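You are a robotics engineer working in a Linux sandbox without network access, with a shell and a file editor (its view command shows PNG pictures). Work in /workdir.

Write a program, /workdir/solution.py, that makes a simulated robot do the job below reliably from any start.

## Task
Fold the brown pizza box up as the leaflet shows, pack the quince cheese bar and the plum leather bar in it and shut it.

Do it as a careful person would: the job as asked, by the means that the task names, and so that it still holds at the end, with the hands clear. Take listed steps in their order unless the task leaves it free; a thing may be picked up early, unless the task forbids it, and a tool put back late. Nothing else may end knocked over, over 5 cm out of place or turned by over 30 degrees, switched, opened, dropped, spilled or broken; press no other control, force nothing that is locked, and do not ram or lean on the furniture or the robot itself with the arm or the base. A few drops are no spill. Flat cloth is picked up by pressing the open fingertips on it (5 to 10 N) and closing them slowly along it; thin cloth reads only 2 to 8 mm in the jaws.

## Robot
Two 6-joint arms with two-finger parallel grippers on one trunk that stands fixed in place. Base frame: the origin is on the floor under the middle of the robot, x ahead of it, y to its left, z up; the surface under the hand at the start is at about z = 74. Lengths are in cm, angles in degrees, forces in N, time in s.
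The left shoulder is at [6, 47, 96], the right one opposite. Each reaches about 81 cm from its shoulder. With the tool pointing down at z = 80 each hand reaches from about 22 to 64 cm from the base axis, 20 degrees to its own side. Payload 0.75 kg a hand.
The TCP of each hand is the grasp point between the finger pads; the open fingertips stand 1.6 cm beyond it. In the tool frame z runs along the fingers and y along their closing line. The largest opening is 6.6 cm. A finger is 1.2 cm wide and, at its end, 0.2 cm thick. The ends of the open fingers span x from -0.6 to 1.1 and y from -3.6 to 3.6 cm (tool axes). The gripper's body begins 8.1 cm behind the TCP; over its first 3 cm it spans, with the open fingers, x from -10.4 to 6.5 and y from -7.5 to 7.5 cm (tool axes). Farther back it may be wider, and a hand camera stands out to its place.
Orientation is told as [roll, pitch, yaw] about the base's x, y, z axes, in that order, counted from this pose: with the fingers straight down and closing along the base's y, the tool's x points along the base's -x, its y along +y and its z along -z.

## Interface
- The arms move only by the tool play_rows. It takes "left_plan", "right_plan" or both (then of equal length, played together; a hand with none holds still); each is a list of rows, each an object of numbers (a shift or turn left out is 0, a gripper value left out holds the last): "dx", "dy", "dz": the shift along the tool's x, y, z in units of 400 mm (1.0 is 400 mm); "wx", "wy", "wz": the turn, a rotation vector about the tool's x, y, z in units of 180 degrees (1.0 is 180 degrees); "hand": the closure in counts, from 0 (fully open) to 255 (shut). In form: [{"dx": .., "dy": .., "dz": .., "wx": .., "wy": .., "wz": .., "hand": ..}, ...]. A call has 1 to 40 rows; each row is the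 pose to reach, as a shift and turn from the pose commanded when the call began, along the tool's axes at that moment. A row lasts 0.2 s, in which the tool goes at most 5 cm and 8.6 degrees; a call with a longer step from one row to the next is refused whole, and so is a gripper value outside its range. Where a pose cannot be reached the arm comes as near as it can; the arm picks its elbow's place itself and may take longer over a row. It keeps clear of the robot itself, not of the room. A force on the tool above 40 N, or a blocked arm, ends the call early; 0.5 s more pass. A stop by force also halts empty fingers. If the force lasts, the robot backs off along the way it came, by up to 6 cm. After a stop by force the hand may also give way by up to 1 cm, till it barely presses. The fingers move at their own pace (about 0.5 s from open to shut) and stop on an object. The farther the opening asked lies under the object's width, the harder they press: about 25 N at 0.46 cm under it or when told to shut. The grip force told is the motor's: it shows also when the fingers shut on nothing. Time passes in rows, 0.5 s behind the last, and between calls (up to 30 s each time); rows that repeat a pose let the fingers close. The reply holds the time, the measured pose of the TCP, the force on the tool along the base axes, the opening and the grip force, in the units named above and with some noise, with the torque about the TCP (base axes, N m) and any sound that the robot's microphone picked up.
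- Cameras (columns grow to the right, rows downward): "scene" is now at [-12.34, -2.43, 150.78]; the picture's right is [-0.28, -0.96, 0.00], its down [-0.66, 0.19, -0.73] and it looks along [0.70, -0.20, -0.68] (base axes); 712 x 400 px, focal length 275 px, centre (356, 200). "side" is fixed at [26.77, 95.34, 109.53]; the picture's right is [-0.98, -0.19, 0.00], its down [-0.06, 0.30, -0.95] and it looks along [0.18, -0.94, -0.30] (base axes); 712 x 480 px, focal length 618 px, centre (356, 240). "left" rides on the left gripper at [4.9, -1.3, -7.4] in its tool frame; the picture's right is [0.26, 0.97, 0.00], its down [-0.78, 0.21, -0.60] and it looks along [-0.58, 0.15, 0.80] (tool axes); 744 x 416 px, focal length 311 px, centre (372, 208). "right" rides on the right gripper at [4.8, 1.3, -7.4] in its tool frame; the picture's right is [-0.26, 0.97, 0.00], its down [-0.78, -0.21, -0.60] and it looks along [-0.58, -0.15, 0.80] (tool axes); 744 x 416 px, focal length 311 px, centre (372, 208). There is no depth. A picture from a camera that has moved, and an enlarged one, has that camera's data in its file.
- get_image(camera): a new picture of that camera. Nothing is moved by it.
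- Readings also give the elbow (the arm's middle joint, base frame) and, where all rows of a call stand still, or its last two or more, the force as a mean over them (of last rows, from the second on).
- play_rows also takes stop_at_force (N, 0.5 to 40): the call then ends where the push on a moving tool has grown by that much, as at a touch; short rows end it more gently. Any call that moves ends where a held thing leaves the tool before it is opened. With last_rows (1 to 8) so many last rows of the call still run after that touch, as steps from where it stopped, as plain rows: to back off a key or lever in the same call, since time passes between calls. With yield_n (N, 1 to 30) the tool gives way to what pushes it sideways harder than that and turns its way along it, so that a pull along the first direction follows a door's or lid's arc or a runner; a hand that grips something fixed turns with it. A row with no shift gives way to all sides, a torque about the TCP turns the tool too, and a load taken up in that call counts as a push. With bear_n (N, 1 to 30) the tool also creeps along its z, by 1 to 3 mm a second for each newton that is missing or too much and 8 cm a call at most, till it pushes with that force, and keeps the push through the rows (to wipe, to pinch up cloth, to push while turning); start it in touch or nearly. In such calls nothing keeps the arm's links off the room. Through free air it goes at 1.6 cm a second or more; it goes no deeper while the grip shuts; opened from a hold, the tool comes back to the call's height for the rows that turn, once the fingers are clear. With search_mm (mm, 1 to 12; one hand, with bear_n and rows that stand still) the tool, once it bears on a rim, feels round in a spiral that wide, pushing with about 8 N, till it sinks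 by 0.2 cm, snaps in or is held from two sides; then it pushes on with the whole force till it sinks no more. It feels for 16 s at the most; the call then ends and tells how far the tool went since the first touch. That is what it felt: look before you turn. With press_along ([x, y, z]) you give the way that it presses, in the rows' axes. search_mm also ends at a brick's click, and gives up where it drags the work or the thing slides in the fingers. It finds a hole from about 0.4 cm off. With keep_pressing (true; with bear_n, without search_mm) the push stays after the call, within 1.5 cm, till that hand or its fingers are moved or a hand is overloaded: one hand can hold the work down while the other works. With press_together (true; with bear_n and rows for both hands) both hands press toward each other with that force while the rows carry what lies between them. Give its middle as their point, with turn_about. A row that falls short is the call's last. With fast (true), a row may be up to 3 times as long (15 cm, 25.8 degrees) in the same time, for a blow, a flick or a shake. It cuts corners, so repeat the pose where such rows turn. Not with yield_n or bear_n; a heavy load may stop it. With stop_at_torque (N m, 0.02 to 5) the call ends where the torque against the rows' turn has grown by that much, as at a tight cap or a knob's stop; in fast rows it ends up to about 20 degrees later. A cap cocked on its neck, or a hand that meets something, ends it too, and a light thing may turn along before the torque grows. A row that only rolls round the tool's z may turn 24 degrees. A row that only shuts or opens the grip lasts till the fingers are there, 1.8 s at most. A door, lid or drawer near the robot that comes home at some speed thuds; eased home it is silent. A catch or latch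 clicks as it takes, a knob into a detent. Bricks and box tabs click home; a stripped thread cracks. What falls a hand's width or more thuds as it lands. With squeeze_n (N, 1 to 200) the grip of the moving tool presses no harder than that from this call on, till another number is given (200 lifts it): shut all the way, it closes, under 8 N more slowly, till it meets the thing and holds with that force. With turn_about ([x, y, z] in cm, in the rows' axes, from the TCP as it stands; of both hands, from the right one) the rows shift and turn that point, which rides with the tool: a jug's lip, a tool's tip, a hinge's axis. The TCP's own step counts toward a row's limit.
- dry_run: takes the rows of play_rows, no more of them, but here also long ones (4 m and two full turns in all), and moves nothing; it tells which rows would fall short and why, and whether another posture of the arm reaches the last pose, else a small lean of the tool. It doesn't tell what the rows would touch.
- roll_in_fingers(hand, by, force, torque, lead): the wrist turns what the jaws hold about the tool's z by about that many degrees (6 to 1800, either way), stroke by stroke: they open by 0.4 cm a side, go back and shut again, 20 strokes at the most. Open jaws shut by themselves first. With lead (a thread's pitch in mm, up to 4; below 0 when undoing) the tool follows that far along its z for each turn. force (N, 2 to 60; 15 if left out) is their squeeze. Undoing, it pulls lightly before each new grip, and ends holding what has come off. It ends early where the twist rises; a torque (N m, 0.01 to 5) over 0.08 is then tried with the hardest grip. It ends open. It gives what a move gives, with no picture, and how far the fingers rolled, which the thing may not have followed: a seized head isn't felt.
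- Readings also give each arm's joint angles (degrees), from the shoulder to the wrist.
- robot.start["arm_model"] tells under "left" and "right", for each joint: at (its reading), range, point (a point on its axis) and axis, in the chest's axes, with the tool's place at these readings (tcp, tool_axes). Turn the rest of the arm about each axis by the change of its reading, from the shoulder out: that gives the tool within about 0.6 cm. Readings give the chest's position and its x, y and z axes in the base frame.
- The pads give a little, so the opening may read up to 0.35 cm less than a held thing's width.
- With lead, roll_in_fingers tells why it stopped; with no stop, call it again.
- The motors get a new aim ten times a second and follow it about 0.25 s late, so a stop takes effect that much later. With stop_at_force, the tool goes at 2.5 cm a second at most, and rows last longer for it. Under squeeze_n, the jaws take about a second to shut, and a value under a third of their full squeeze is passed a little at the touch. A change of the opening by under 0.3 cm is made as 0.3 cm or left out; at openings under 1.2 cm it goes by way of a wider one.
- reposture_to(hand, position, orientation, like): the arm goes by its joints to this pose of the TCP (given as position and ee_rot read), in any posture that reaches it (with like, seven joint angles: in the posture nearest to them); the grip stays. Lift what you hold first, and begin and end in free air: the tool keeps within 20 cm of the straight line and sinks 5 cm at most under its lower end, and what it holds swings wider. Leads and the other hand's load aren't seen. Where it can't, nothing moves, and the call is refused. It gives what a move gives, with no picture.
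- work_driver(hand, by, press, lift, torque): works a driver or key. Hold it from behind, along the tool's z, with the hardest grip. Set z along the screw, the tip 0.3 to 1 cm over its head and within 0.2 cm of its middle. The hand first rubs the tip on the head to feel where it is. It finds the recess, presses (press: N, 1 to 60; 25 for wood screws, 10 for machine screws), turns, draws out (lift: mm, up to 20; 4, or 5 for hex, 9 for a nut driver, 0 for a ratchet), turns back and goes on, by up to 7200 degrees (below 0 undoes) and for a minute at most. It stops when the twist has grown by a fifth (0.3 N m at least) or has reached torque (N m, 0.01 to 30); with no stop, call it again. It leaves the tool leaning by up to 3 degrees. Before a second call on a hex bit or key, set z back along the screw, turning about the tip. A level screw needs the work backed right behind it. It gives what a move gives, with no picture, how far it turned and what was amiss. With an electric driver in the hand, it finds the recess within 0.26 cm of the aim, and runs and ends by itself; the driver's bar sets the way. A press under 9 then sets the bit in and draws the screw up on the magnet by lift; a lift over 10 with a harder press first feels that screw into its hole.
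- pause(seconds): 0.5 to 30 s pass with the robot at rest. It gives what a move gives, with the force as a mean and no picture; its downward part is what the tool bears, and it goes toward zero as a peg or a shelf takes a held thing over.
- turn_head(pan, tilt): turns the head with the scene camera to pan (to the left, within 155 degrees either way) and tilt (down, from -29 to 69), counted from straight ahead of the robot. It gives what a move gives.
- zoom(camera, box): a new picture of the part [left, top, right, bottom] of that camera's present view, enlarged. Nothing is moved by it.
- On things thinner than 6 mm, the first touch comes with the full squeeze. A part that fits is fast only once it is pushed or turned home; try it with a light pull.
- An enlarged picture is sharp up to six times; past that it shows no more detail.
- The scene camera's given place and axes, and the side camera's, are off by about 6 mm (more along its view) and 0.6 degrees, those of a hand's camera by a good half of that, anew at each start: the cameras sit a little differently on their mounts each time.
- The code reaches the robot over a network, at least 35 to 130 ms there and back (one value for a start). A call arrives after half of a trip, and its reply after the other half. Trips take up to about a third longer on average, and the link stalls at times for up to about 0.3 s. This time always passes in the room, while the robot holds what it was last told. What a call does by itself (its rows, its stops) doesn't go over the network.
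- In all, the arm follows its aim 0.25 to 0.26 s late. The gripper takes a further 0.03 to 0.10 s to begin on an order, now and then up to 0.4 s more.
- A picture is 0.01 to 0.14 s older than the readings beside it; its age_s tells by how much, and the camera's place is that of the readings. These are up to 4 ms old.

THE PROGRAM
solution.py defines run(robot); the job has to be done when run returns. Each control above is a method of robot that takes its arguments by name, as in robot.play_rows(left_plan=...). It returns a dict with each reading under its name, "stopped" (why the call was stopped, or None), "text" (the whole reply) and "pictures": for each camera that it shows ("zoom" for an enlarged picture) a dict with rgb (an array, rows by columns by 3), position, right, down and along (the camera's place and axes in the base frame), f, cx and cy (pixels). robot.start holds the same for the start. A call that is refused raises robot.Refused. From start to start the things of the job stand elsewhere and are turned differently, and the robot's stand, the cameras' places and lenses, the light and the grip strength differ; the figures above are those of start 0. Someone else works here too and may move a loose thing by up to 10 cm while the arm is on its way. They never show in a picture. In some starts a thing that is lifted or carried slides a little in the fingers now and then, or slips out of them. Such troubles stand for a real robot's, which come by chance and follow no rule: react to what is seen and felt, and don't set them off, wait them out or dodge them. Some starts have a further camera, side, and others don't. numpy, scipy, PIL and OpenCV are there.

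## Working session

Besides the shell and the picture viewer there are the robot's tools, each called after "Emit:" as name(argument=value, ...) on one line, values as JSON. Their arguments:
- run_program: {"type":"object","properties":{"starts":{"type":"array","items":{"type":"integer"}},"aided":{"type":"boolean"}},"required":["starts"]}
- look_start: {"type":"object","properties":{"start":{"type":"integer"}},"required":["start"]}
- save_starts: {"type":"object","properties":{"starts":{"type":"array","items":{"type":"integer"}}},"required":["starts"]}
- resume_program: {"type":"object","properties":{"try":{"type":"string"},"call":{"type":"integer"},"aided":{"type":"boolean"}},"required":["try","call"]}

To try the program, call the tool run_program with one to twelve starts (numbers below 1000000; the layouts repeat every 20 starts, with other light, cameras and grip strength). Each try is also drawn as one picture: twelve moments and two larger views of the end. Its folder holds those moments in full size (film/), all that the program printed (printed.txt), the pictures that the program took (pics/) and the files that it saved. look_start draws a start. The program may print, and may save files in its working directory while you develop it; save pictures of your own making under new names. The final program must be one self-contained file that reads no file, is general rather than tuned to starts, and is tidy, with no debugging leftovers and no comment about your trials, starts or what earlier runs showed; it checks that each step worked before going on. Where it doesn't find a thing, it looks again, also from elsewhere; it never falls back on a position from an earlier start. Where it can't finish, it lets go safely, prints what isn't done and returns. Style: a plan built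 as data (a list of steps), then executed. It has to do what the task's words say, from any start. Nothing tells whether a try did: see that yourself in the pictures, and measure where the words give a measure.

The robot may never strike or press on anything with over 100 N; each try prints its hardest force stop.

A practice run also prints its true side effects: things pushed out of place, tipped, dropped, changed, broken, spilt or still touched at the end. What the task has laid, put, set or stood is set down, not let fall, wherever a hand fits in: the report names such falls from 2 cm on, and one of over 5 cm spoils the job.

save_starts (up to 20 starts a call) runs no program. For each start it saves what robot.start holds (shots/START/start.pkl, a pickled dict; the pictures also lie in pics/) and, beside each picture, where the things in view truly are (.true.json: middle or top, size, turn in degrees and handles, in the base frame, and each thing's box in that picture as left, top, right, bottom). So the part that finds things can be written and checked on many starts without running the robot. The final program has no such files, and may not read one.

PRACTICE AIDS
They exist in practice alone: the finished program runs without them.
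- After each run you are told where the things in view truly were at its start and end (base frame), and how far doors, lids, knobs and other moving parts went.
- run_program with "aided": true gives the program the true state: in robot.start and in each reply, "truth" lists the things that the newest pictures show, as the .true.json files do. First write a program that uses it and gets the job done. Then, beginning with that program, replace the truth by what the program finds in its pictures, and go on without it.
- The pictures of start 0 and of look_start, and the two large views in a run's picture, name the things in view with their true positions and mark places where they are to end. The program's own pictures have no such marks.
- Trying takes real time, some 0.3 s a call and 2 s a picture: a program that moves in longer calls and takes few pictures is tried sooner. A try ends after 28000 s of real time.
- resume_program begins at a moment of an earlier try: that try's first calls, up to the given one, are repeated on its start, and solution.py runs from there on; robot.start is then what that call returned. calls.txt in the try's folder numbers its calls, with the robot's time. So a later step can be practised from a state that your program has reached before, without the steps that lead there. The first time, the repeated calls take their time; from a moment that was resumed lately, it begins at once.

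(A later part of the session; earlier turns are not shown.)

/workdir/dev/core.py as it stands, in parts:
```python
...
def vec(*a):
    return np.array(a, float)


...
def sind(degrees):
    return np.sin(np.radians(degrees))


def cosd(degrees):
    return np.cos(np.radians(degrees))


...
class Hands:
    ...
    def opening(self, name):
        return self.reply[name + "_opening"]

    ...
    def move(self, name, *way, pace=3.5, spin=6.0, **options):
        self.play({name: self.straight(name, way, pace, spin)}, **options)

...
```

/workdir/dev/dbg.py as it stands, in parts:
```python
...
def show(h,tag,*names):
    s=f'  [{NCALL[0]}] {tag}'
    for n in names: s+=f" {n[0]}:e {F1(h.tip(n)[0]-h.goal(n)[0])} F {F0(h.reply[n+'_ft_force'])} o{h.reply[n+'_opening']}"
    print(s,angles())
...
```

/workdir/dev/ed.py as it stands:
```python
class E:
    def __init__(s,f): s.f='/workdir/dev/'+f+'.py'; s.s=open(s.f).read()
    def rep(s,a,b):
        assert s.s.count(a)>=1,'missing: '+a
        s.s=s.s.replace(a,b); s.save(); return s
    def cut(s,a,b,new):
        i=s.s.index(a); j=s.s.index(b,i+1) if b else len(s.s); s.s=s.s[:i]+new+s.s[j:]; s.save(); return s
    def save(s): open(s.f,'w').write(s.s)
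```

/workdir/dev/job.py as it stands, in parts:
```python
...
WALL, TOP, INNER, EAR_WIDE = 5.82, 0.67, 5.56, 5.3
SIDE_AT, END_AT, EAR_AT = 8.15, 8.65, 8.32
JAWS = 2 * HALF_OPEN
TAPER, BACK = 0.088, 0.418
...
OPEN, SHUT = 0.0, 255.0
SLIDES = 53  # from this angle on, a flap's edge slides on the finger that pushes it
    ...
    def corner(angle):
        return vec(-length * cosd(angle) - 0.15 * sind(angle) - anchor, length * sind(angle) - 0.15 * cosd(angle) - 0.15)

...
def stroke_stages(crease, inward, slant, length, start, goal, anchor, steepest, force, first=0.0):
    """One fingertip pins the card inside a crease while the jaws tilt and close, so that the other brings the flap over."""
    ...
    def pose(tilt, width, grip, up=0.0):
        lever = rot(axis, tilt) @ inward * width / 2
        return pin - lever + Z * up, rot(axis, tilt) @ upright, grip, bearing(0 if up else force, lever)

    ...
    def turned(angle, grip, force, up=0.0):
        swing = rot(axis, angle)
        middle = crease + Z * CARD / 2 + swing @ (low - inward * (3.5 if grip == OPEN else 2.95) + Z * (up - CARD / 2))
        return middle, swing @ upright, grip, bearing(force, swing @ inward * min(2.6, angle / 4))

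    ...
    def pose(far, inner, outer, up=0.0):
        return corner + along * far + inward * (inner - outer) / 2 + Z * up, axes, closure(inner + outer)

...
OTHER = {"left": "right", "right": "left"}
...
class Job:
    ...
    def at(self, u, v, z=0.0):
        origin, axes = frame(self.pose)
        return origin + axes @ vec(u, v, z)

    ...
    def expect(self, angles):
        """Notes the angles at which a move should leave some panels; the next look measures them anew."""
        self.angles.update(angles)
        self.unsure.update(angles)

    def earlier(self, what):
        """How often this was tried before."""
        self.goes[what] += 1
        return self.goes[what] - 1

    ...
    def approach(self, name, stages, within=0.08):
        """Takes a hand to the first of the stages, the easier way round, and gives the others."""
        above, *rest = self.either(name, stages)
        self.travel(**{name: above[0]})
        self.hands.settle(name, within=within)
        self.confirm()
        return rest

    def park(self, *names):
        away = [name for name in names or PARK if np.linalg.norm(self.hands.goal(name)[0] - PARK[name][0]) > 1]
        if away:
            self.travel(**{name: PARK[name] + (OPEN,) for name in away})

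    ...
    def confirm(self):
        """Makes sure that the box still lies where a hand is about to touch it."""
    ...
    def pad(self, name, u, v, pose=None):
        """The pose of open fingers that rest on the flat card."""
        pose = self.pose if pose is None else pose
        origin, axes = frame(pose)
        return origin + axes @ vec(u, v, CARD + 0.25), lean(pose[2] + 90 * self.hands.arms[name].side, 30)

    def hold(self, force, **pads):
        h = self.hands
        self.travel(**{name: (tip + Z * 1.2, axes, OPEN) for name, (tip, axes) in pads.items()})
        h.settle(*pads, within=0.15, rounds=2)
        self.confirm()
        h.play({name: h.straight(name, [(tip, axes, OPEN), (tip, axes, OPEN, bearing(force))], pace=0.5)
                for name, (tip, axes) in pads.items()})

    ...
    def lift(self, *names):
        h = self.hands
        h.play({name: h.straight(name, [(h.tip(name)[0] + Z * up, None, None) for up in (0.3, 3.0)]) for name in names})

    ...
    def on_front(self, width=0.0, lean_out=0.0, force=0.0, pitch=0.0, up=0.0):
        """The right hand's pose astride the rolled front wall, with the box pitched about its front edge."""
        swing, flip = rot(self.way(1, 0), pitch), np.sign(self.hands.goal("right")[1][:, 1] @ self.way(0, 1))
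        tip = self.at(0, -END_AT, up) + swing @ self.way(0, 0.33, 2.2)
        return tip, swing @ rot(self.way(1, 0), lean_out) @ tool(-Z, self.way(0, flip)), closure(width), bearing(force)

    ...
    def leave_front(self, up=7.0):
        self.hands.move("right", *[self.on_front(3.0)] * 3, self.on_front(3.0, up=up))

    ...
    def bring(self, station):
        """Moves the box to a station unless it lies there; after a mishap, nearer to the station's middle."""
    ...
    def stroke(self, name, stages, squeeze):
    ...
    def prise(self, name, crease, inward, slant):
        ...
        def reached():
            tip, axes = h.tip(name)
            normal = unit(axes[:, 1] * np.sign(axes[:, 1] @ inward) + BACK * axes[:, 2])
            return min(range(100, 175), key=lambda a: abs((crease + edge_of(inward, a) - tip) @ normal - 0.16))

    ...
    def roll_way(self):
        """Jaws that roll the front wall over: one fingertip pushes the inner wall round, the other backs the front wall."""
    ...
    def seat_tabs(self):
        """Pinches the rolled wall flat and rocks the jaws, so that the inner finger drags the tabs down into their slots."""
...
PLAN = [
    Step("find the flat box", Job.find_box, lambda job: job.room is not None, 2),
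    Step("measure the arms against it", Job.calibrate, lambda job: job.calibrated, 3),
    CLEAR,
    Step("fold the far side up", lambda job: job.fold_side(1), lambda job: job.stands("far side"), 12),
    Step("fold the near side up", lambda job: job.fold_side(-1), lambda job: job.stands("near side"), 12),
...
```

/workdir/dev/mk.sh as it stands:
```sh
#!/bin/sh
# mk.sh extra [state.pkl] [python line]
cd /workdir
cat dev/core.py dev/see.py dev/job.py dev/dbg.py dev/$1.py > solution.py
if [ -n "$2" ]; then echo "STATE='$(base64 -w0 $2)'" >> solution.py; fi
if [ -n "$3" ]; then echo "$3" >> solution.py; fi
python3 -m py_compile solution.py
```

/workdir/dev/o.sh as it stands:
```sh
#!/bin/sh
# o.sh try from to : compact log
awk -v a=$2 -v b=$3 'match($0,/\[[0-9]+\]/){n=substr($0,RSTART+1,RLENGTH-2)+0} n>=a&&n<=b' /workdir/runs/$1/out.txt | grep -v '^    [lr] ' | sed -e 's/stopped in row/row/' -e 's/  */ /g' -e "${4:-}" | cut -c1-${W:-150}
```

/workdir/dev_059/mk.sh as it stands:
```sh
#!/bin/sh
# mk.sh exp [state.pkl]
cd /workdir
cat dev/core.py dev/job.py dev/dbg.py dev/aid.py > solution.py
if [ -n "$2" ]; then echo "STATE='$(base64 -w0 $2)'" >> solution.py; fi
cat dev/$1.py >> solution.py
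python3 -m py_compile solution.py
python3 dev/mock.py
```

```bash
cd /workdir; python3 - <<'E'
import sys; sys.path.insert(0,'/workdir/dev')
from ed import E
j=E('job')
j.rep("SLIDES = 53  # from this angle on, a flap's edge slides on the finger that pushes it\n","")
j.rep("STEEP = 63 ","STEEP = 54 ")
j.cut("        if start < SLIDES:\n","        out, up = vec(-cosd(tilt)","""        share = min(height / np.linalg.norm(edge), 1)
        tilt = max(0.0, np.degrees(np.arctan2(edge[1], -edge[0]) - np.arcsin(share)))
        if tilt > steepest or share > 0.95:
            break
""")
j.rep("    height, tilt, rows = max(corner(start)[1], 0.0), 0.0, []","    height, rows = max(corner(start)[1], 0.0), []")
j.cut("            least = start - 2 if sign < 0","        else:\n            self.expect({part: 86","""            least = start - 2 if sign < 0 else min(start, 35)
            anchor = min(JAWS - (WALL * cosd(least) + (0.15 - TAPER * WALL) * sind(least)) - 0.6, 5.2)
            start = min(start, least + 5)
            self.expect({part: start + 16})
            self.stroke(name, stroke_stages(self.at(sign * SIDE_AT, sign * 6.3), inward, 6 if sign > 0 else 20, WALL, start, 152, anchor, 52, 12), 6)
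""")
j.rep("""            self.prise(name, self.at(sign * SIDE_AT, sign * 10.6), inward, 14 if sign > 0 else 20)
""","""            self.hold(12, **{OTHER[name]: self.pad(OTHER[name], 0, -4 * sign)})
            self.prise(name, self.at(sign * SIDE_AT, sign * 10.6), inward, 14 if sign > 0 else 20)
            self.lift(OTHER[name])
""")
j.rep("np.arange(goal, 23, -3.0)],\n            [turned(24, OPEN, 0)] * 3 + [turned(24, OPEN, 0, up) for up in (0.3, 0.6, 1.0, 2.0, 4.0)])",
      "np.arange(goal, 27, -3.0)],\n            [turned(28, OPEN, 0)] * 3 + [turned(25, OPEN, 0, up) for up in (0.3, 0.6, 1.0, 2.0, 4.0, 6.0)])")
j.cut("        h.move(name, *over, pace=1.0)\n","    def fold_side","""        h.move(name, *over, pace=1.0)
        with suppress(Failed):
            for go in range(3):
                extra = 0.0
                if go and reached() < goal:
                    h.move(name, pose(122, 3), pose(136, 5), pace=1.0)
                while reached() < goal and extra < 22 and np.linalg.norm(h.reply[name + "_ft_force"]) < 35.5:
                    extra += np.clip((36 - np.linalg.norm(h.reply[name + "_ft_force"])) / 4, 0.7, 3)
                    h.move(name, *[pose(min(goal + 1, 138 + extra), 6 + extra)] * 2)
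                show(h, f"crushed {extra:.0f} a{reached()}", name)
        h.move(name, *[pose(a, (a - 85) / 20) for a in range(reached(), 84, -6)], pose(80), pose(80, 0, 4))

""")
j.rep("start, 151 + 3 * self.earlier(part))","start, 151 + 2 * min(self.earlier(part), 2))")
j.rep("def approach(self, name, stages, within=0.08):","def approach(self, name, stages, within=0.08, held=False):")
j.rep("        self.confirm()\n        return rest","        if not held:\n            self.confirm()\n        return rest")
j.rep("[pose(14, 7, 4)]], 0.3)","[pose(14, 7, 4)]], 0.3, held=True)")
j.rep("""(91, 35, 24, 1.3, 34, 1.5, 1, 1), (91, 62, 24, 1.0, 30, 1.2, 1, 2), (90, 84, 22, 0.8, 26, 1, 0, 4),
                 (90, 90, 22, 0.8, 22, 0.6, 0, 5), (90, 88, 35, 1.9, 18, 0.2, 0, 2),""","""(91, 35, 24, 1.3, 34, 0.8, 1, 1), (91, 62, 24, 1.0, 30, 0.1, 3, 2), (90, 84, 22, 0.8, 26, 0, 4, 4),
                 (90, 90, 22, 0.8, 22, 0, 4, 5), (90, 88, 35, 1.9, 18, 0, 1, 2),""")
j.cut("        h, name, clicks = self.hands","    def fold_front","""        h, clicks = self.hands, self.hands.clicks
        for go, force in enumerate((10, 14, 20) * 3):
            if go % 3 == 0:
                h.move("right", *[self.on_front(width, -4, up=-0.7) for width in (2.4, 1.8, 1.2, 0, 0, 0)], pace=0.5)
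                show(h, "pinched", "right")
            h.move("right", self.on_front(0, 8, up=-0.7), self.on_front(0, 8, up=-0.7), self.on_front(0, 3, up=-0.7), spin=2)
            show(h, "rock up", "right")
            for lean_out in (-3, -9):
                h.move("right", *[self.on_front(0, lean_out, force * (h.opening("right") < 1.15), up=-0.7)] * 2, spin=2)
                show(h, f"rock {lean_out}", "right")
                if h.clicks - clicks >= 2:
                    self.locked = True
                    return h.move("right", self.on_front(0, 0, 4, up=-0.7), spin=2)

""")
j.rep('''"""Pinches the rolled wall flat and rocks the jaws, so that the inner finger drags the tabs down into their slots."""''',
 '''"""Pinches the rolled wall and rocks the jaws: one way they lift the tabs over the base, the other way they drag them into the slots."""''')
E
cat > dev/x1.py <<'E'
def fold_front(self):
    h = self.hands
    self.bring("walls")
    self.expect({"front wall": 90, "wall top": 80, "inner wall": 101})
    self.hold(15, left=self.pad("left", 0, 2))
    rise, tuck = self.approach("right", self.roll_way(), 0.15)
    h.move("right", *rise[:21], pace=1.2, spin=3, squeeze_n=200); show(h, "t4", "right")
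    for k in range(21,41,5): h.move("right", *rise[k:k+5], pace=1.2, spin=3); show(h, f"t{(k+4)//5}", "right")
    self.lift("left"); self.park("left")
    for k in range(0,15,5): h.move("right", *tuck[k:k+5], pace=1.2, spin=3); show(h, "tuck", "right")
    self.seat_tabs()
    self.leave_front()
PLAN[9]=PLAN[9]._replace(act=fold_front)
E
sh dev/mk.sh plain; export OMP_NUM_THREADS=1 OPENBLAS_NUM_THREADS=1; JIT=1 timeout 500 python3 dev/mock.py 3 10 2>&1 | tail -8; sh dev/mk.sh x1 runs/066_start10/state_433.pkl
```

```text
3 plays 537 p [ 48. -35.  90.] q [ 56. -24.  90.] ok
   MOCK: fold the near side up body low/near right [ 22.4 -10.5  79.6] [ 15.1 -22.9  86.1]
10 plays 536 q [ 32. -44.   0.] q [ 38. -17.  10.] ok
   MOCK: fold the near side up body low/near right [23.  -6.6 76.7] [ 16.2 -15.2  84.3]
```

Emit:
resume_program(try="066_start10", call=433, aided=true)

```text
start 10: the program ran to its end; ended at 890 s after 53 calls; force stops 1, the hardest at 40 N; side effects: none; picture: runs/067_start10/film.png
truly, at the start (base frame, cm): brown pizza box middle [31.9, 11.3, 74.1], turned -7.0 degrees; quince cheese bar middle [26.0, -18.7, 74.8], turned 66.0 degrees; brown pizza box inside top [31.9, 11.5, 74.3], turned -7.0 degrees; plum leather bar middle [56.8, -10.6, 74.8], turned 22.0 degrees; brown pizza box back wall middle [33.4, 22.8, 74.1], turned to -0.0 degrees (shut 90.0, open 0.0); brown pizza box right back ear middle [44.3, 21.1, 74.1], turned to 0.0 degrees (shut 90.0, open 0.0); brown pizza box lid middle [34.8, 33.8, 74.1], turned to 0.0 degrees (shut 90.0, open 0.0); brown pizza box right side middle [42.8, 9.9, 74.1], turned to -0.0 degrees (shut 90.0, open 0.0); brown pizza box left back ear middle [22.4, 23.9, 74.1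], turned to 0.0 degrees (shut 90.0, open 0.0); brown pizza box right lid wing middle [44.7, 32.8, 74.1], turned to 0.0 degrees (shut 90.0, open 0.0); brown pizza box left side middle [20.9, 12.7, 74.1], turned to -0.0 degrees (shut 90.0, open 0.0); brown pizza box left lid wing middle [24.9, 35.4, 74.1], turned to 0.0 degrees (shut 90.0, open 0.0); brown pizza box front wall middle [30.4, -0.2, 74.1], turned to -0.0 degrees (shut 90.0, open 0.0); brown pizza box right front ear middle [41.4, -1.3, 74.1], turned to -0.0 degrees (shut 90.0, open 0.0); brown pizza box lid flap middle [36.1, 44.2, 74.1], turned to 0.0 degrees (shut 90.0, open 0.0); brown pizza box wall top middle [30.0, -3.4, 74.1], turned to -0.0 degrees (shut 90.0, open 0.0)
truly, at the end (base frame, cm): brown pizza box middle [36.8, -0.2, 74.2], turned 3.0 degrees; quince cheese bar middle [31.6, -43.7, 74.8], turned 90.0 degrees; brown pizza box inside top [36.8, -0.1, 74.3], turned 3.0 degrees; plum leather bar middle [56.8, -10.6, 74.8], turned 22.0 degrees; brown pizza box lid flap middle [35.1, 32.9, 74.2], turned to 0.4 degrees (shut 90.0, open 0.0); brown pizza box left lid wing middle [25.7, 22.2, 74.2], turned to 0.3 degrees (shut 90.0, open 0.0); brown pizza box lid middle [35.7, 22.4, 74.1], turned to 0.0 degrees (shut 90.0, open 0.0); brown pizza box wall top middle [37.4, -12.5, 79.1], turned to 35.8 degrees (shut 90.0, open 0.0); brown pizza box right lid wing middle [45.6, 23.2, 74.2], turned to 0.3 degrees (shut 90.0, open 0.0); brown pizza box inner wall middle [37.3, -9.8, 80.4], turned to 71.7 degrees (shut 90.0, open 0.0); brown pizza box front wall middle [37.4, -10.7, 76.5], turned to 52.2 degrees (shut 90.0, open 0.0); brown pizza box left front ear middle [31.8, -8.9, 77.3],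 turned to 88.4 degrees (shut 90.0, open 0.0); brown pizza box back wall middle [36.2, 11.3, 74.2], turned to -0.0 degrees (shut 90.0, open 0.0); brown pizza box left back ear middle [30.9, 7.7, 77.3], turned to 91.9 degrees (shut 90.0, open 0.0); brown pizza box right front ear middle [42.6, -8.4, 77.2], turned to 88.6 degrees (shut 90.0, open 0.0); brown pizza box right back ear middle [41.8, 8.3, 77.2], turned to 91.5 degrees (shut 90.0, open 0.0)
truly, parts that move: brown pizza box back wall turns from 90 (shut) to 0 (open) degrees: -0 at the start, -2.3 to 1.4 on the way, -0 at the end; brown pizza box right back ear turns from 90 (shut) to 0 (open) degrees: 0 at the start, -33.8 to 172 on the way, 91.5 at the end; brown pizza box lid turns from 90 (shut) to 0 (open) degrees: 0 at the start, -0.5 to 1.2 on the way, 0 at the end; brown pizza box right side turns from 90 (shut) to 0 (open) degrees: -0 at the start, -0 to 151.4 on the way, 87.7 at the end; brown pizza box left back ear turns from 90 (shut) to 0 (open) degrees: 0 at the start, -22.8 to 172 on the way, 91.9 at the end; brown pizza box right lid wing turns from 90 (shut) to 0 (open) degrees: 0 at the start, 0 to 0.3 on the way, 0.3 at the end; brown pizza box left side turns from 90 (shut) to 0 (open) degrees: -0 at the start, -0 to 145.4 on the way, 87.7 at the end; brown pizza box left lid wing turns from 90 (shut) to 0 (open) degrees: 0 at the start, 0 to 0.3 on the way, 0.3 at the end
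[486] Not done roll the front wall over the ears and lock its tabs
```

```bash
cd /workdir; W=150 sh dev/o.sh 067_start10 433 490 's/FBE=9. //;s/NBE=9. //;s/r:e //;s/ t0//' | head -42
```

```text
== [433] roll the front wall over the ears and lock its tabs t=787 | FFE=93 IW=12 NFE=92 @36.7,1.1 3
 [443] t4 0.3,-0.3,0.1 F -8,-8,5 o3.67 | FFE=93 FaS=87 FW=88 IW=20 NFE=92 NS=85 WT=6 @36.7,1.3 3
 [444] t5 0.3,-0.1,0.3 F -9,-10,8 o3.19 | FFE=96 FaS=87 FW=91 IW=32 NFE=93 NS=85 WT=15 @36.7,1.3 3
 [445] t6 0.3,0.4,0.6 F -5,-9,7 o2.24 | FFE=96 FaS=87 FW=91 IW=33 NFE=93 NS=85 WT=33 @36.7,1.3 3
 [446] t7 0.3,0.6,0.9 F -6,-11,12 o2.09 | FFE=101 FaS=87 FW=91 IW=32 NFE=96 NS=85 WT=39 @36.7,1.3 3
 [447] t8 0.2,0.6,0.9 F -4,-11,12 o2.09 | FFE=101 FaS=86 FW=91 IW=32 NFE=96 NS=85 WT=44 @36.7,1.3 3
 [451] tuck -0.3,0.7,0.8 F -7,-8,12 o2.76 | FFE=100 FaS=86 FW=91 IW=38 NFE=97 NS=85 WT=62 @36.1,1.6 2
 [452] tuck 0.1,0.5,0.5 F -3,-2,8 o3.09 | FFE=93 FaS=87 FW=90 IW=76 NFE=93 NS=86 WT=61 @36.4,1.9 2
 [453] tuck -0.1,0.2,0.2 F -8,-9,5 o3.45 | FFE=89 FaS=87 FW=88 IW=88 NFE=89 NS=87 WT=65 @36.4,1.9 2
 [454] pinched 0.0,0.2,0.4 F -7,-8,7 o0.87 | FFE=90 FaS=88 FW=90 IW=112 NFE=90 NS=88 WT=68 @36.4,1.3 2
 [455] rock up 0.1,0.2,0.4 F -7,-9,6 o0.83 | FFE=90 FaS=88 FW=90 IW=117 NFE=90 NS=88 WT=62 @36.6,1.3 2 t2
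 [456] rock -3 0.1,0.3,0.4 F -6,-8,15 o0.85 | FFE=90 FaS=88 FW=90 IW=116 NFE=90 NS=88 WT=63 @36.6,1.3 2
 [457] rock -9 0.2,0.2,0.4 F -6,-9,17 o0.94 | FFE=90 FaS=88 FW=90 IW=116 NFE=90 NS=88 WT=64 @36.6,1.3 2
 [458] rock up 0.2,0.1,0.3 F -8,-10,5 o0.83 | FFE=90 FaS=88 FW=90 IW=118 NFE=90 NS=88 WT=61 @36.7,1.2 2 t3
 [459] rock -3 0.2,0.1,0.3 F -7,-9,19 o0.85 | FFE=90 FaS=88 FW=90 IW=118 NFE=90 NS=88 WT=62 @36.7,1.2 2
 [460] rock -9 0.2,0.0,0.2 F -7,-12,18 o0.96 | FFE=90 FaS=88 FW=90 IW=117 NFE=90 NS=88 WT=63 @36.7,1.2 2
 [461] rock up 0.1,-0.0,0.2 F -8,-10,5 o0.83 | FFE=90 FaS=88 FW=90 IW=118 NFE=90 NS=88 WT=62 @36.7,1.1 1 t2
 [462] rock -3 0.2,-0.0,0.2 F -7,-9,25 o0.85 | FFE=90 FaS=88 FW=90 IW=117 NFE=90 NS=88 WT=62 @36.7,1.1 2
 [463] rock -9 0.2,-0.0,0.1 F -9,-15,26 o0.97 | FFE=90 FaS=88 FW=90 IW=116 NFE=90 NS=88 WT=63 @36.7,1.1 2
 [464] pinched -0.1,-0.0,0.1 F 3,4,-6 o0.85 | FFE=90 FaS=88 FW=90 IW=120 NFE=90 NS=88 WT=60 @36.6,1.0 3 t3
 [465] rock up -0.0,-0.1,0.0 F -9,-11,3 o0.85 | FFE=90 FaS=88 FW=90 IW=120 NFE=90 NS=88 WT=60 @36.7,1.0 2 t3
 [466] rock -3 -0.2,-0.4,-0.9 F -9,-10,4 o0.86 | FFE=90 FaS=88 FW=90 IW=119 NFE=90 NS=88 WT=61 @36.5,0.7 2
 [467] rock -9 -0.1,-0.2,-0.7 F -9,-13,7 o0.94 | FFE=90 FaS=88 FW=90 IW=118 NFE=90 NS=88 WT=61 @36.6,0.9 2 t1
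 [468] rock up -0.0,-0.1,0.0 F -9,-11,4 o0.85 | FFE=90 FaS=88 FW=90 IW=119 NFE=90 NS=88 WT=61 @36.7,1.0 2 t4
 [469] rock -3 -0.3,-0.6,-1.1 F -6,-9,8 o0.86 | FFE=90 FaS=88 FW=90 IW=119 NFE=90 NS=88 WT=61 @36.4,0.5 2
 [470] rock -9 -0.3,-0.2,-1.0 F -7,-12,9 o1.0 | FFE=90 FaS=88 FW=90 IW=118 NFE=90 NS=88 WT=61 @36.5,1.0 2
 [471] rock up -0.0,-0.1,0.0 F -9,-11,3 o0.85 | FFE=90 FaS=88 FW=90 IW=119 NFE=90 NS=88 WT=61 @36.7,1.0 2 t4
 [472] rock -3 -0.4,-0.7,-1.2 F -8,-11,16 o0.86 | FFE=90 FaS=88 FW=90 IW=118 NFE=90 NS=88 WT=61 @36.3,0.4 2
 [473] rock -9 -0.3,-0.4,-1.2 F -8,-13,14 o1.01 | FFE=90 FaS=88 FW=90 IW=118 NFE=90 NS=88 WT=61 @36.5,0.8 2
 [474] pinched -0.1,-0.0,-0.0 F 12,15,-8 o0.85 | FFE=90 FaS=88 FW=90 IW=120 NFE=90 NS=88 WT=59 @36.6,1.1 3 t2
 [475] rock up 0.0,-0.1,0.0 F -9,-10,3 o0.85 | FFE=90 FaS=88 FW=90 IW=120 NFE=90 NS=88 WT=60 @36.8,1.0 2 t3
 [476] rock -3 -0.3,-0.5,-0.9 F -8,-11,4 o0.86 | FFE=90 FaS=88 FW=90 IW=119 NFE=90 NS=88 WT=60 @36.5,0.6 2
 [477] rock -9 -0.3,-0.1,-0.7 F -8,-13,6 o0.94 | FFE=90 FaS=88 FW=90 IW=118 NFE=90 NS=88 WT=61 @36.5,1.0 2 t1
 [478] rock up -0.0,-0.1,0.1 F -9,-11,2 o0.85 | FFE=90 FaS=88 FW=90 IW=119 NFE=90 NS=88 WT=60 @36.7,1.0 2 t3
 [479] rock -3 -0.4,-0.6,-1.1 F -8,-10,8 o0.87 | FFE=90 FaS=88 FW=90 IW=119 NFE=90 NS=88 WT=61 @36.4,0.5 2
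 [480] rock -9 -0.3,-0.2,-1.0 F -8,-12,9 o0.97 | FFE=90 FaS=88 FW=90 IW=118 NFE=90 NS=88 WT=61 @36.5,1.0 2
 [481] rock up -0.1,-0.1,0.0 F -8,-11,3 o0.85 | FFE=90 FaS=88 FW=90 IW=119 NFE=90 NS=88 WT=61 @36.7,0.9 2 t4
 [482] rock -3 -0.4,-0.7,-1.1 F -7,-10,14 o0.86 | FFE=90 FaS=88 FW=90 IW=118 NFE=90 NS=88 WT=61 @36.4,0.4 2
 [483] rock -9 -0.3,-0.4,-1.2 F -9,-15,13 o1.01 | FFE=90 FaS=88 FW=90 IW=118 NFE=90 NS=88 WT=61 @36.5,0.8 2
 [486] look 36.9,-0.4,3.3 err 0.1,0.1,0.2 mis 0.000 FW=50 WT=61(36) IW=47(72) FFE=93(89) NFE=93(88)
Not done roll the front wall over the ears and lock its tabs
```

```bash
cd /workdir; python3 - <<'E'
import sys; sys.path.insert(0,'/workdir/dev')
from ed import E
j=E('job')
j.rep("""(91, 35, 24, 1.3, 34, 0.8, 1, 1), (91, 62, 24, 1.0, 30, 0.1, 3, 2), (90, 84, 22, 0.8, 26, 0, 4, 4),
                 (90, 90, 22, 0.8, 22, 0, 4, 5), (90, 88, 35, 1.9, 18, 0, 1, 2),""","""(91, 35, 24, 1.3, 34, 1.3, 1, 1), (91, 62, 24, 1.0, 30, 0.6, 1, 2), (90, 84, 22, 0.8, 26, 0.2, 0, 4),
                 (90, 90, 22, 0.8, 22, 0.1, 0, 6), (90, 88, 35, 1.9, 18, 0.1, 0, 3),""")
j.rep("""            if go % 3 == 0:
                h.move("right", *[self.on_front(width, -4, up=-0.7) for width in (2.4, 1.8, 1.2, 0, 0, 0)], pace=0.5)
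""","""            if go % 3 == 0:
                h.move("right", *[self.on_front(width, -4, up=-0.7) for width in (0,) * min(go, 2) + (2.4, 1.8, 1.2, 0, 0, 0)], pace=0.5)
""")
E
sh dev/mk.sh x1 runs/066_start10/state_433.pkl
```

```text
(no output)
```

Emit:
resume_program(try="066_start10", call=433, aided=true)

```text
start 10: the program ran to its end; ended at 1238 s after 230 calls; force stops 0; side effects: none; picture: runs/068_start10/film.png
truly, at the start (base frame, cm): brown pizza box middle [31.9, 11.3, 74.1], turned -7.0 degrees; quince cheese bar middle [26.0, -18.7, 74.8], turned 66.0 degrees; brown pizza box inside top [31.9, 11.5, 74.3], turned -7.0 degrees; plum leather bar middle [56.8, -10.6, 74.8], turned 22.0 degrees; brown pizza box back wall middle [33.4, 22.8, 74.1], turned to -0.0 degrees (shut 90.0, open 0.0); brown pizza box right back ear middle [44.3, 21.1, 74.1], turned to 0.0 degrees (shut 90.0, open 0.0); brown pizza box lid middle [34.8, 33.8, 74.1], turned to 0.0 degrees (shut 90.0, open 0.0); brown pizza box right side middle [42.8, 9.9, 74.1], turned to -0.0 degrees (shut 90.0, open 0.0); brown pizza box left back ear middle [22.4, 23.9, 74.1], turned to 0.0 degrees (shut 90.0, open 0.0); brown pizza box right lid wing middle [44.7, 32.8, 74.1], turned to 0.0 degrees (shut 90.0, open 0.0); brown pizza box left side middle [20.9, 12.7, 74.1], turned to -0.0 degrees (shut 90.0, open 0.0); brown pizza box left lid wing middle [24.9, 35.4, 74.1], turned to 0.0 degrees (shut 90.0, open 0.0); brown pizza box front wall middle [30.4, -0.2, 74.1], turned to -0.0 degrees (shut 90.0, open 0.0); brown pizza box right front ear middle [41.4, -1.3, 74.1], turned to -0.0 degrees (shut 90.0, open 0.0); brown pizza box lid flap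 middle [36.1, 44.2, 74.1], turned to 0.0 degrees (shut 90.0, open 0.0); brown pizza box wall top middle [30.0, -3.4, 74.1], turned to -0.0 degrees (shut 90.0, open 0.0)
truly, at the end (base frame, cm): brown pizza box middle [35.1, -12.8, 74.1], turned 3.0 degrees; quince cheese bar middle [34.5, -15.2, 75.1], turned 91.0 degrees; brown pizza box inside top [35.1, -12.6, 74.3], turned 3.0 degrees; plum leather bar middle [35.3, -9.4, 75.1], turned 93.0 degrees; brown pizza box wall top middle [35.5, -21.1, 80.0], turned to 79.6 degrees (shut 90.0, open 0.0); brown pizza box left front ear middle [30.3, -21.4, 77.1], turned to 89.6 degrees (shut 90.0, open 0.0); brown pizza box front wall middle [35.5, -21.5, 77.1], turned to 89.6 degrees (shut 90.0, open 0.0); brown pizza box lid flap middle [33.7, 17.0, 82.3], turned to 73.5 degrees (shut 90.0, open 0.0); brown pizza box inner wall middle [35.5, -20.8, 77.2], turned to 99.5 degrees (shut 90.0, open 0.0); brown pizza box right front ear middle [40.8, -20.9, 77.1], turned to 89.6 degrees (shut 90.0, open 0.0); brown pizza box left side middle [26.9, -13.2, 77.1], turned to 88.8 degrees (shut 90.0, open 0.0); brown pizza box right side middle [43.3, -12.4, 77.1], turned to 88.8 degrees (shut 90.0, open 0.0); brown pizza box left lid wing middle [26.7, 8.6, 79.6], turned to 95.9 degrees (shut 90.0, open 0.0); brown pizza box lid middle [34.1, 9.4, 77.3], turned to 11.7 degrees (shut 90.0, open 0.0); brown pizza box right lid wing middle [41.9, 9.4, 79.6], turned to 88.8 degrees (shut 90.0, open 0.0); brown pizza box left back ear middle [29.5, -4.8, 77.1], turned to 92.0 degrees (shut 90.0, open 0.0)
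truly, parts that move: brown pizza box back wall turns from 90 (shut) to 0 (open) degrees: -0 at the start, -2.4 to 14.1 on the way, 6.5 at the end; brown pizza box right back ear turns from 90 (shut) to 0 (open) degrees: 0 at the start, 0 to 92.3 on the way, 78.5 at the end; brown pizza box lid turns from 90 (shut) to 0 (open) degrees: 0 at the start, -1.6 to 11.7 on the way, 11.7 at the end; brown pizza box right side turns from 90 (shut) to 0 (open) degrees: -0 at the start, -0 to 90 on the way, 88.8 at the end; brown pizza box left back ear turns from 90 (shut) to 0 (open) degrees: 0 at the start, 0 to 92.7 on the way, 92 at the end; brown pizza box right lid wing turns from 90 (shut) to 0 (open) degrees: 0 at the start, 0 to 172 on the way, 88.8 at the end; brown pizza box left side turns from 90 (shut) to 0 (open) degrees: -0 at the start, -0 to 90 on the way, 88.8 at the end; brown pizza box left lid wing turns from 90 (shut) to 0 (open) degrees: 0 at the start, 0 to 172 on the way, 95.9 at the end
[663] Not done shut the lid
```

```bash
cd /workdir; W=150 sh dev/o.sh 068_start10 433 460 's/FBE=9. //;s/NBE=9. //;s/r:e //;s/ t0//' ; W=170 sh dev/o.sh 068_start10 461 700 's/FFE=.. FaS=.. //;s/FW=.. IW=[0-9]* //;s/NFE=.. NS=.. WT=.. //;s/ t0//;s/FFE=.. //;s/FaS=.. //;s/NFE=.. //;s/NS=.. //;s/WT=.. //' | grep -v taken
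```

```text
== [433] roll the front wall over the ears and lock its tabs t=787 | FFE=93 IW=12 NFE=92 @36.7,1.1 3
 [444] t4 0.5,-0.3,0.2 F -8,-8,4 o3.68 | FFE=93 FaS=87 FW=87 IW=21 NFE=92 NS=85 WT=6 @36.7,1.3 3
 [445] t5 0.6,-0.2,0.4 F -7,-9,7 o3.71 | FFE=94 FaS=87 FW=91 IW=29 NFE=92 NS=85 WT=13 @36.7,1.3 3
 [446] t6 0.6,0.2,0.8 F -6,-7,9 o2.91 | FFE=95 FaS=87 FW=91 IW=34 NFE=92 NS=85 WT=28 @36.7,1.3 3
 [447] t7 0.6,-0.1,0.5 F -6,-6,11 o2.33 | FFE=93 FaS=87 FW=83 IW=35 NFE=92 NS=85 WT=55 @36.7,1.3 3
 [448] t8 0.6,-0.3,0.3 F -6,-7,12 o2.2 | FFE=93 FaS=87 FW=81 IW=35 NFE=94 NS=85 WT=66 @36.7,1.3 3
 [452] tuck 0.6,0.0,0.7 F -5,-7,13 o2.91 | FFE=95 FaS=87 FW=91 IW=32 NFE=107 NS=89 WT=70 @36.7,1.4 3
 [453] tuck 0.4,0.2,0.4 F -7,-8,5 o3.21 | FFE=90 FaS=89 FW=88 IW=42 NFE=90 NS=89 WT=90 @36.7,1.5 3
 [454] tuck 0.2,0.3,0.4 F -7,-8,6 o3.21 | FFE=90 FaS=90 FW=89 IW=49 NFE=90 NS=90 WT=96 @36.7,1.5 3
 [455] pinched 0.1,0.8,0.7 F -1,-2,6 o2.18 | FFE=90 FaS=90 FW=89 IW=64 NFE=90 NS=90 WT=96 @36.7,1.3 2
 [456] rock up 0.2,0.4,0.7 F -9,-10,9 o1.22 | FFE=90 FaS=89 FW=90 IW=103 NFE=90 NS=89 WT=71 @36.8,1.3 2
 [457] rock -3 0.2,0.4,0.7 F -10,-12,8 o1.25 | FFE=90 FaS=88 FW=90 IW=104 NFE=90 NS=88 WT=70 @36.8,1.3 2
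 [458] rock -9 0.3,0.4,0.6 F -8,-12,5 o1.35 | FFE=91 FaS=88 FW=90 IW=105 NFE=91 NS=88 WT=69 @36.8,1.3 2
 [459] rock up 0.3,0.3,0.5 F -9,-9,5 o0.85 | FFE=90 FaS=88 FW=90 IW=110 NFE=90 NS=88 WT=70 @36.9,1.4 2 t3
 [460] rock -3 0.3,0.3,0.5 F -6,-8,19 o0.86 | FFE=90 FaS=88 FW=90 IW=106 NFE=90 NS=88 WT=74 @36.9,1.4 2
 [461] TEXT None heard: click, click
 [461] rock -9 r:e 0.3,0.3,0.4 F -6,-11,21 o0.94 | FBE=92 NBE=92 @36.9,1.4 2
 [465] look 36.9,1.2,2.6 err 0.1,0.1,0.2 mis 0.000 FW=89 WT=82(79) IW=109(100) FFE=92(90) NFE=93(90)
== [465] fold the back wall up t=843 | FBE=92 NBE=92 @36.8,1.4 2
 [475] on flap l:e 0.6,-0.5,0.3 F 3,0,2 o0.33 | FBE=92 LF=21 NBE=92 @36.7,1.0 3 t10
 [477] back up l:e 1.3,-0.5,1.7 F -16,17,-12 o0.36 | FBE=92 L=7 NBE=92 @37.2,1.7 -2 t9
 [482] look 36.4,1.2,2.2 err 0.1,0.0,0.2 mis 0.000 IW=109(99) BW=13 L=0 LF=5 FFE=92(90)
 bar q 32.2,-43.6,0.0 0.88 true 31.8,-44.0,0.3
 bar p 56.6,-10.8,-69.0 0.82 true 56.8,-10.8,-67.7
== [483] fold the near wing t=889 | BW=14 FBE=92 LF=7 NBE=92 @36.4,1.4 2
 [492] look 38.2,-14.4,-4.7 err 0.1,0.1,0.2 mis 0.000 IW=108(99) FFE=92(90)
 [503] under l:e 0.5,0.3,-0.0 F -6,6,6 o6.6 | BW=13 FBE=92 LF=7 NBE=92 @38.0,-14.4 -5
 [510] at 128 l:e 1.1,1.1,-0.5 F -9,4,5 o2.41 r:e 0.1,-0.4,-0.1 F 9,14,21 o4.97 | BW=11 FBE=92 LF=7 NBE=92 NLW=67 @39.3,-14.6 -2 t11
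 [513] over l:e -0.1,0.1,-0.1 F -3,1,-5 o0.07 | BW=11 FBE=92 LF=7 NBE=92 NLW=67 @39.3,-14.6 -2 t11
 [518] look 39.4,-14.9,-1.6 err 0.1,0.2,0.2 mis 0.000 IW=108(99) LF=4(7) FFE=92(90) NLW=67
== [518] fold the near wing t=958 | BW=11 FBE=92 LF=7 NBE=92 NLW=67 @39.3,-14.8 -2
 [529] under l:e 0.4,0.4,-0.1 F -5,6,4 o6.6 | BW=11 FBE=92 LF=7 NBE=92 NLW=67 @39.4,-14.7 -2 t2
 [536] at 128 l:e 0.5,0.8,-0.2 F -7,4,7 o1.26 r:e 0.0,-0.2,-0.1 F 6,11,20 o4.91 | BW=10 FBE=92 LF=7 NBE=92 NLW=145 @39.4,-14.8 -3 t10
 [541] over l:e -0.7,-0.2,0.0 F -12,12,27 o0.0 | BW=10 FBE=92 LF=7 NBE=92 NLW=172 @39.4,-14.8 -3 t10
 [546] look 39.5,-15.2,-2.4 err 0.0,0.1,0.2 mis 0.000 IW=108(99) FFE=92(90) NLW=93(96)
== [546] fold the far wing t=1006 | BW=10 FBE=92 LF=7 NBE=92 NLW=96 @39.4,-15.1 -3
 [554] look 35.5,-12.1,6.1 err 0.1,0.2,0.2 mis 0.000 IW=108(99) FFE=92(90)
 [564] under l:e 0.5,-0.0,0.5 F -9,6,5 o6.6 | BW=10 FBE=92 LF=7 NBE=92 NLW=96 @35.3,-12.0 6 t2
 [571] at 128 l:e 0.3,-0.5,0.5 F 6,-0,4 o2.15 r:e 0.0,-0.4,0.0 F 2,8,22 o4.95 | BW=10 FBE=92 FLW=142 LF=7 NBE=92 NLW=96 @34.9,-12.1 4 t11
 [573] over l:e -0.1,-0.0,0.1 F -3,2,14 o0.0 | BW=10 FBE=92 FLW=172 LF=7 NBE=92 NLW=96 @34.9,-12.1 4 t11
 [578] look 35.0,-12.4,4.8 err 0.1,0.2,0.2 mis 0.000 IW=108(99) FFE=92(90) FLW=89
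== [578] fold the flap t=1073 | BW=11 FBE=92 FLW=89 LF=7 NBE=92 NLW=96 @34.9,-12.3 4
 [589] under l:e 1.0,0.0,0.3 F -6,4,6 o0.0 | BW=11 FBE=92 FLW=89 LF=7 NBE=92 NLW=96 @34.8,-12.2 4 t2
 [596] at 128 l:e 1.4,-0.0,0.5 F -6,6,7 o0.0 r:e 0.0,-0.3,-0.0 F 2,8,20 o4.94 | BW=10 FBE=92 FLW=89 LF=126 NBE=92 NLW=96 @34.9,-12.3 4 t10
 [599] over l:e -0.2,0.3,-0.1 F -5,6,7 o0.0 | BW=10 FBE=92 FLW=89 LF=137 NBE=92 NLW=96 @34.9,-12.3 4 t10
 [604] look 35.0,-12.7,4.1 err 0.1,0.1,0.2 mis 0.000 IW=108(100) LF=73 FFE=92(90)
 bar q 32.2,-43.6,0.0 0.88 true 31.8,-44.0,0.3
 bar p 56.6,-10.8,-69.0 0.82 true 56.8,-10.8,-67.7
== [605] pack the quince cheese bar t=1121 | BW=10 FBE=92 FLW=89 LF=73 NBE=92 NLW=96 @34.9,-12.5 4
 bar q 32.0,-44.2,3.0 0.77 true 31.8,-44.0,0.3
 [610] carry r:e 0.1,0.1,0.1 F 3,0,6 o4.58 | BW=10 FBE=92 FLW=89 LF=73 NBE=92 NLW=96 @34.9,-12.5 4
 [611] carry r:e -0.1,0.2,-0.1 F -8,-3,1 o4.58 | BW=10 FBE=92 FLW=89 LF=73 NBE=92 NLW=96 @34.9,-12.5 4
 [612] carry r:e -0.3,-0.0,0.1 F -8,-8,0 o4.58 | BW=10 FBE=92 FLW=89 LF=73 NBE=92 NLW=96 @34.9,-12.5 4
 [613] put r:e -0.1,0.2,0.3 F 1,-0,7 o4.58 | BW=10 FBE=92 FLW=89 LF=73 NBE=92 NLW=96 @34.9,-12.5 4
 [616] look 35.0,-12.7,4.1 err 0.1,0.1,0.2 mis 0.000 IW=108(100) FFE=92(90)
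 bar q 35.0,-14.8,9.0 0.74 true 34.3,-14.8,4.3
 bar p 56.6,-10.8,-69.0 0.82 true 56.8,-10.8,-67.7
 bar q 35.0,-14.8,9.0 0.74 true 34.3,-14.8,4.3
 bar p 56.6,-10.8,-69.0 0.82 true 56.8,-10.8,-67.7
== [618] pack the plum leather bar t=1143 | BW=10 FBE=92 FLW=89 LF=73 NBE=92 NLW=96 @34.9,-12.5 4
 bar p 56.6,-10.8,-66.0 0.86 true 56.8,-10.8,-67.7
 [622] carry r:e -0.1,-0.1,-0.3 F 2,-0,4 o4.75 | BW=10 FBE=92 FLW=89 LF=73 NBE=92 NLW=96 @34.9,-12.5 4
 [623] carry r:e 0.0,-0.0,0.0 F 11,6,-9 o4.76 | BW=10 FBE=92 FLW=89 LF=73 NBE=92 NLW=96 @34.9,-12.5 4
 [624] carry r:e -0.1,0.0,-0.2 F 22,14,-8 o4.76 | BW=10 FBE=92 FLW=89 LF=73 NBE=92 NLW=96 @34.9,-12.5 4
 [625] put r:e -0.1,0.1,-0.1 F 2,0,4 o4.76 | BW=10 FBE=92 FLW=89 LF=73 NBE=92 NLW=96 @34.9,-12.5 4
 [628] look 35.0,-12.7,4.1 err 0.1,0.1,0.2 mis 0.000 IW=108(100) FFE=92(90)
 bar q 35.0,-14.8,9.0 0.74 true 34.3,-14.8,4.3
 bar p 55.8,-10.8,-90.0 0.82 true 56.0,-10.9,-88.7
== [629] pack the plum leather bar t=1165 | BW=10 FBE=92 FLW=89 LF=73 NBE=92 NLW=96 @34.9,-12.5 4
 bar p 55.8,-10.8,-90.0 0.89 true 56.0,-10.9,-88.7
 [633] carry r:e 0.1,0.1,0.1 F 7,3,3 o4.58 | BW=10 FBE=92 FLW=89 LF=73 NBE=92 NLW=96 @34.9,-12.5 4
 [634] carry r:e -0.0,-0.0,-0.1 F 18,9,-8 o4.58 | BW=10 FBE=92 FLW=89 LF=73 NBE=92 NLW=96 @34.9,-12.5 4
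 [635] carry r:e -0.0,0.1,-0.1 F 14,14,-7 o4.58 | BW=10 FBE=92 FLW=89 LF=73 NBE=92 NLW=96 @34.9,-12.5 4
 [636] put r:e -0.1,0.2,0.4 F -12,-13,10 o4.58 | BW=10 FBE=88 FLW=89 LF=73 NBE=92 NLW=96 @34.9,-12.5 4
 [639] look 35.0,-12.7,4.1 err 0.1,0.1,0.2 mis 0.000 IW=108(100) FFE=92(90) FBE=89(77)
 bar q 35.0,-14.8,0.0 0.71 true 34.3,-15.2,2.3
 bar p 35.4,-9.2,3.0 0.85 true 35.0,-9.4,4.3
== [640] shut the lid t=1189 | BW=10 FBE=77 FLW=89 LF=73 NBE=92 NLW=96 @34.9,-12.5 4
 [648] up l:e 1.5,0.1,2.3 F -10,12,-2 o0.0 | BW=6 FBE=78 FLW=89 LF=73 NBE=92 NLW=96 @35.1,-12.8 3
 [652] low l:e 2.2,-0.2,2.8 F -10,16,2 o0.0 r:e -0.1,0.0,-0.1 F -0,2,3 o0.0 | BW=6 FBE=78 FLW=89 L=12 LF=73 NBE=92 NLW=96 @35.1,-12.8 3
 [653] look 35.3,-13.0,3.1 err 0.1,0.1,0.3 mis 0.000 IW=108(100) BW=90(6) L=64(12) FFE=92(90) FBE=89(78)
 [657] pushed l:e -0.0,0.2,-0.4 F -1,3,2 o0.0 r:e 0.2,-0.3,0.2 F -7,-4,4 o0.0 | BW=6 FBE=78 FLW=89 L=12 LF=73 NBE=92 NLW=96 @35.1,-12.8 3
 [658] in l:e 0.3,0.2,-0.0 F -10,16,5 o0.0 r:e 0.2,-0.1,0.4 F -2,-1,5 o0.0 | BW=6 FBE=78 FLW=89 L=12 LF=73 NBE=92 NLW=96 @35.1,-12.8 3
 [660] shut l:e 0.3,0.2,-0.0 F -9,15,6 o0.0 | BW=6 FBE=78 FLW=89 L=12 LF=73 NBE=92 NLW=96 @35.1,-12.8 3
 [663] look 35.3,-12.9,3.1 err 0.1,0.1,0.2 mis 0.000 IW=108(100) BW=6 L=13 LF=73 FFE=92(90) FBE=88(78)
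Not done shut the lid
```

```bash
cd /workdir; ls runs/068_start10/film | tr '\n' ' '; ls runs/068_start10/pics | grep png | tail -5 | tr '\n' ' '; cat dev/mont.py | head -20; sed -n 641,652p runs/068_start10/calls.txt | tr '\n' ';'; cat dev/feas.py
```

```text
00_787s.png 01_828s.png 02_873s.png 03_939s.png 04_990s.png 05_1043s.png 06_1098s.png 07_1122s.png 08_1144s.png 09_1166s.png 10_1190s.png 11_1238s.png 697_zoom.png 698_scene.png 701_zoom.png 711_zoom.png 721_zoom.png import sys,glob
from PIL import Image, ImageDraw
# usage: mont.py out cols width files...
out,cols,w=sys.argv[1],int(sys.argv[2]),int(sys.argv[3])
fs=sys.argv[4:]
ims=[Image.open(f).convert('RGB') for f in fs]
ims=[i.resize((w,int(i.size[1]*w/i.size[0])),Image.LANCZOS) for i in ims]
h=max(i.size[1] for i in ims)
im=Image.new('RGB',(w*cols,h*((len(ims)+cols-1)//cols)))
for k,(i,f) in enumerate(zip(ims,fs)):
    ImageDraw.Draw(i).text((3,3),f.split('/')[-1][:-4],fill=(255,255,0))
    im.paste(i,((k%cols)*w,(k//cols)*h))
im.save(out)
641 1192.3 s play_rows;642 1193.0 s play_rows;643 1193.1 s zoom;644 1195.8 s play_rows;645 1196.8 s play_rows;646 1201.6 s play_rows;647 1203.2 s play_rows;648 1209.8 s play_rows;649 1211.5 s play_rows;650 1215.3 s play_rows;651 1216.7 s play_rows;652 1219.9 s play_rows;import sys,pickle,numpy as np
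from multiprocessing import Pool
exec(open('dev/core.py').read()); exec(open('dev/see.py').read()); exec(open('dev/job.py').read())
show=note=lambda *a:None
st=pickle.load(open('shots/0/start.pkl','rb'))
class R: start=st; Refused=KeyError
LEAF=drawn([np.array([(51.5,-14),(51,28),(49,35),(49,45),(79,45),(79,-14)])]); ROOM=distance_to(LEAF)-distance_to(~LEAF)
class Any(float):
    def __sub__(s,o): return s
    __add__=__sub__
    def __abs__(s): return 0.0
    def __lt__(s,o): return True
    __gt__=__lt__
Hands.opening=lambda h,n:Any(1); Hands.tip=Hands.goal; Hands.settle=lambda *a,**k:None
def play(h,rows,**k):
    for n,r in rows.items():
        a=h.arms[n]
        for q,c,push in r[::-3]:
            p,A=a.forward(q+a.give(q,push)); b=p+A@TIP+BODY@A.T
            if np.linalg.norm(a.links(q)[1]-a.shoulder)>60.0: raise Failed('reach')
            if (b[:,0]+.4*np.maximum(0,b[:,2]-83)).min()<18.1: raise Failed('guard')
            if on_map(ROOM,b-0.2*(b[:,2:]-74)*X).min()<0: raise Failed('leaf')
        a.aim,a.push=r[-1][0],r[-1][2]
Hands.play=play; Job.bring=lambda *a:None; Job.look=lambda j:None
def side(sg,a): return lambda j:(j.angles.update({SIDES[sg]+'side':a}),j.fold_side(sg))
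def ears(e): return lambda j:(j.fold_ears(e),j.fold_ears(e))
def hov(f): return lambda j:(j.angles.update({'back wall':10}),f(j))
OPS={'far0':side(1,0),'far25':side(1,25),'far40':side(1,40),'far67':side(1,67),'far78':side(1,78),'near0':side(-1,0),'near25':side(-1,25),'near40':side(-1,40),'near67':side(-1,67),'near78':side(-1,78),
 'bears':ears(1),'fears':ears(-1),'iw':Job.lift_inner_wall,'front':Job.fold_front,'back':Job.raise_back,'fwing':hov(lambda j:j.fold_rim(1)),'nwing':hov(lambda j:j.fold_rim(-1)),'flap':hov(lambda j:j.fold_rim(0)),'shut':Job.shut_lid}
def ok(op,pose):
    j=Job(R); j.room=ROOM; j.pose=vec(*pose)
    for n,a in j.hands.arms.items(): a.aim=a.drive=a.motors_at(*PARK[n]); a.lost=False
    try: OPS[op](j); return ''
    except Failed as e: return str(e)[0] if len(str(e))<6 else 'r'
def span(a):
    op,y,yaw=a; res={}
    for x0 in (35,38,32,41):
        if not ok(op,(x0,y,yaw)): break
    else: return '   --    '
    out=[]
    for d in(-1,1):
        lo,hi,why=0,12,'?'
        for _ in range(4):
            m=(lo+hi)/2; w=ok(op,(x0+d*m,y,yaw))
            if w: hi,why=m,w
            else: lo=m
        out.append(f'{x0+d*lo:.0f}{why}')
    return f' {out[0]}-{out[1]} '
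if __name__=='__main__':
    ys=eval(sys.argv[1]); yaws=eval(sys.argv[2])
    with Pool(2) as P:
        for op in sys.argv[3:]:
            r=P.map(span,[(op,y,w) for w in yaws for y in ys])
            for k,w in enumerate(yaws): print(f'{op:6s} {w:3d}|',*r[k*len(ys):(k+1)*len(ys)],sep='')
```

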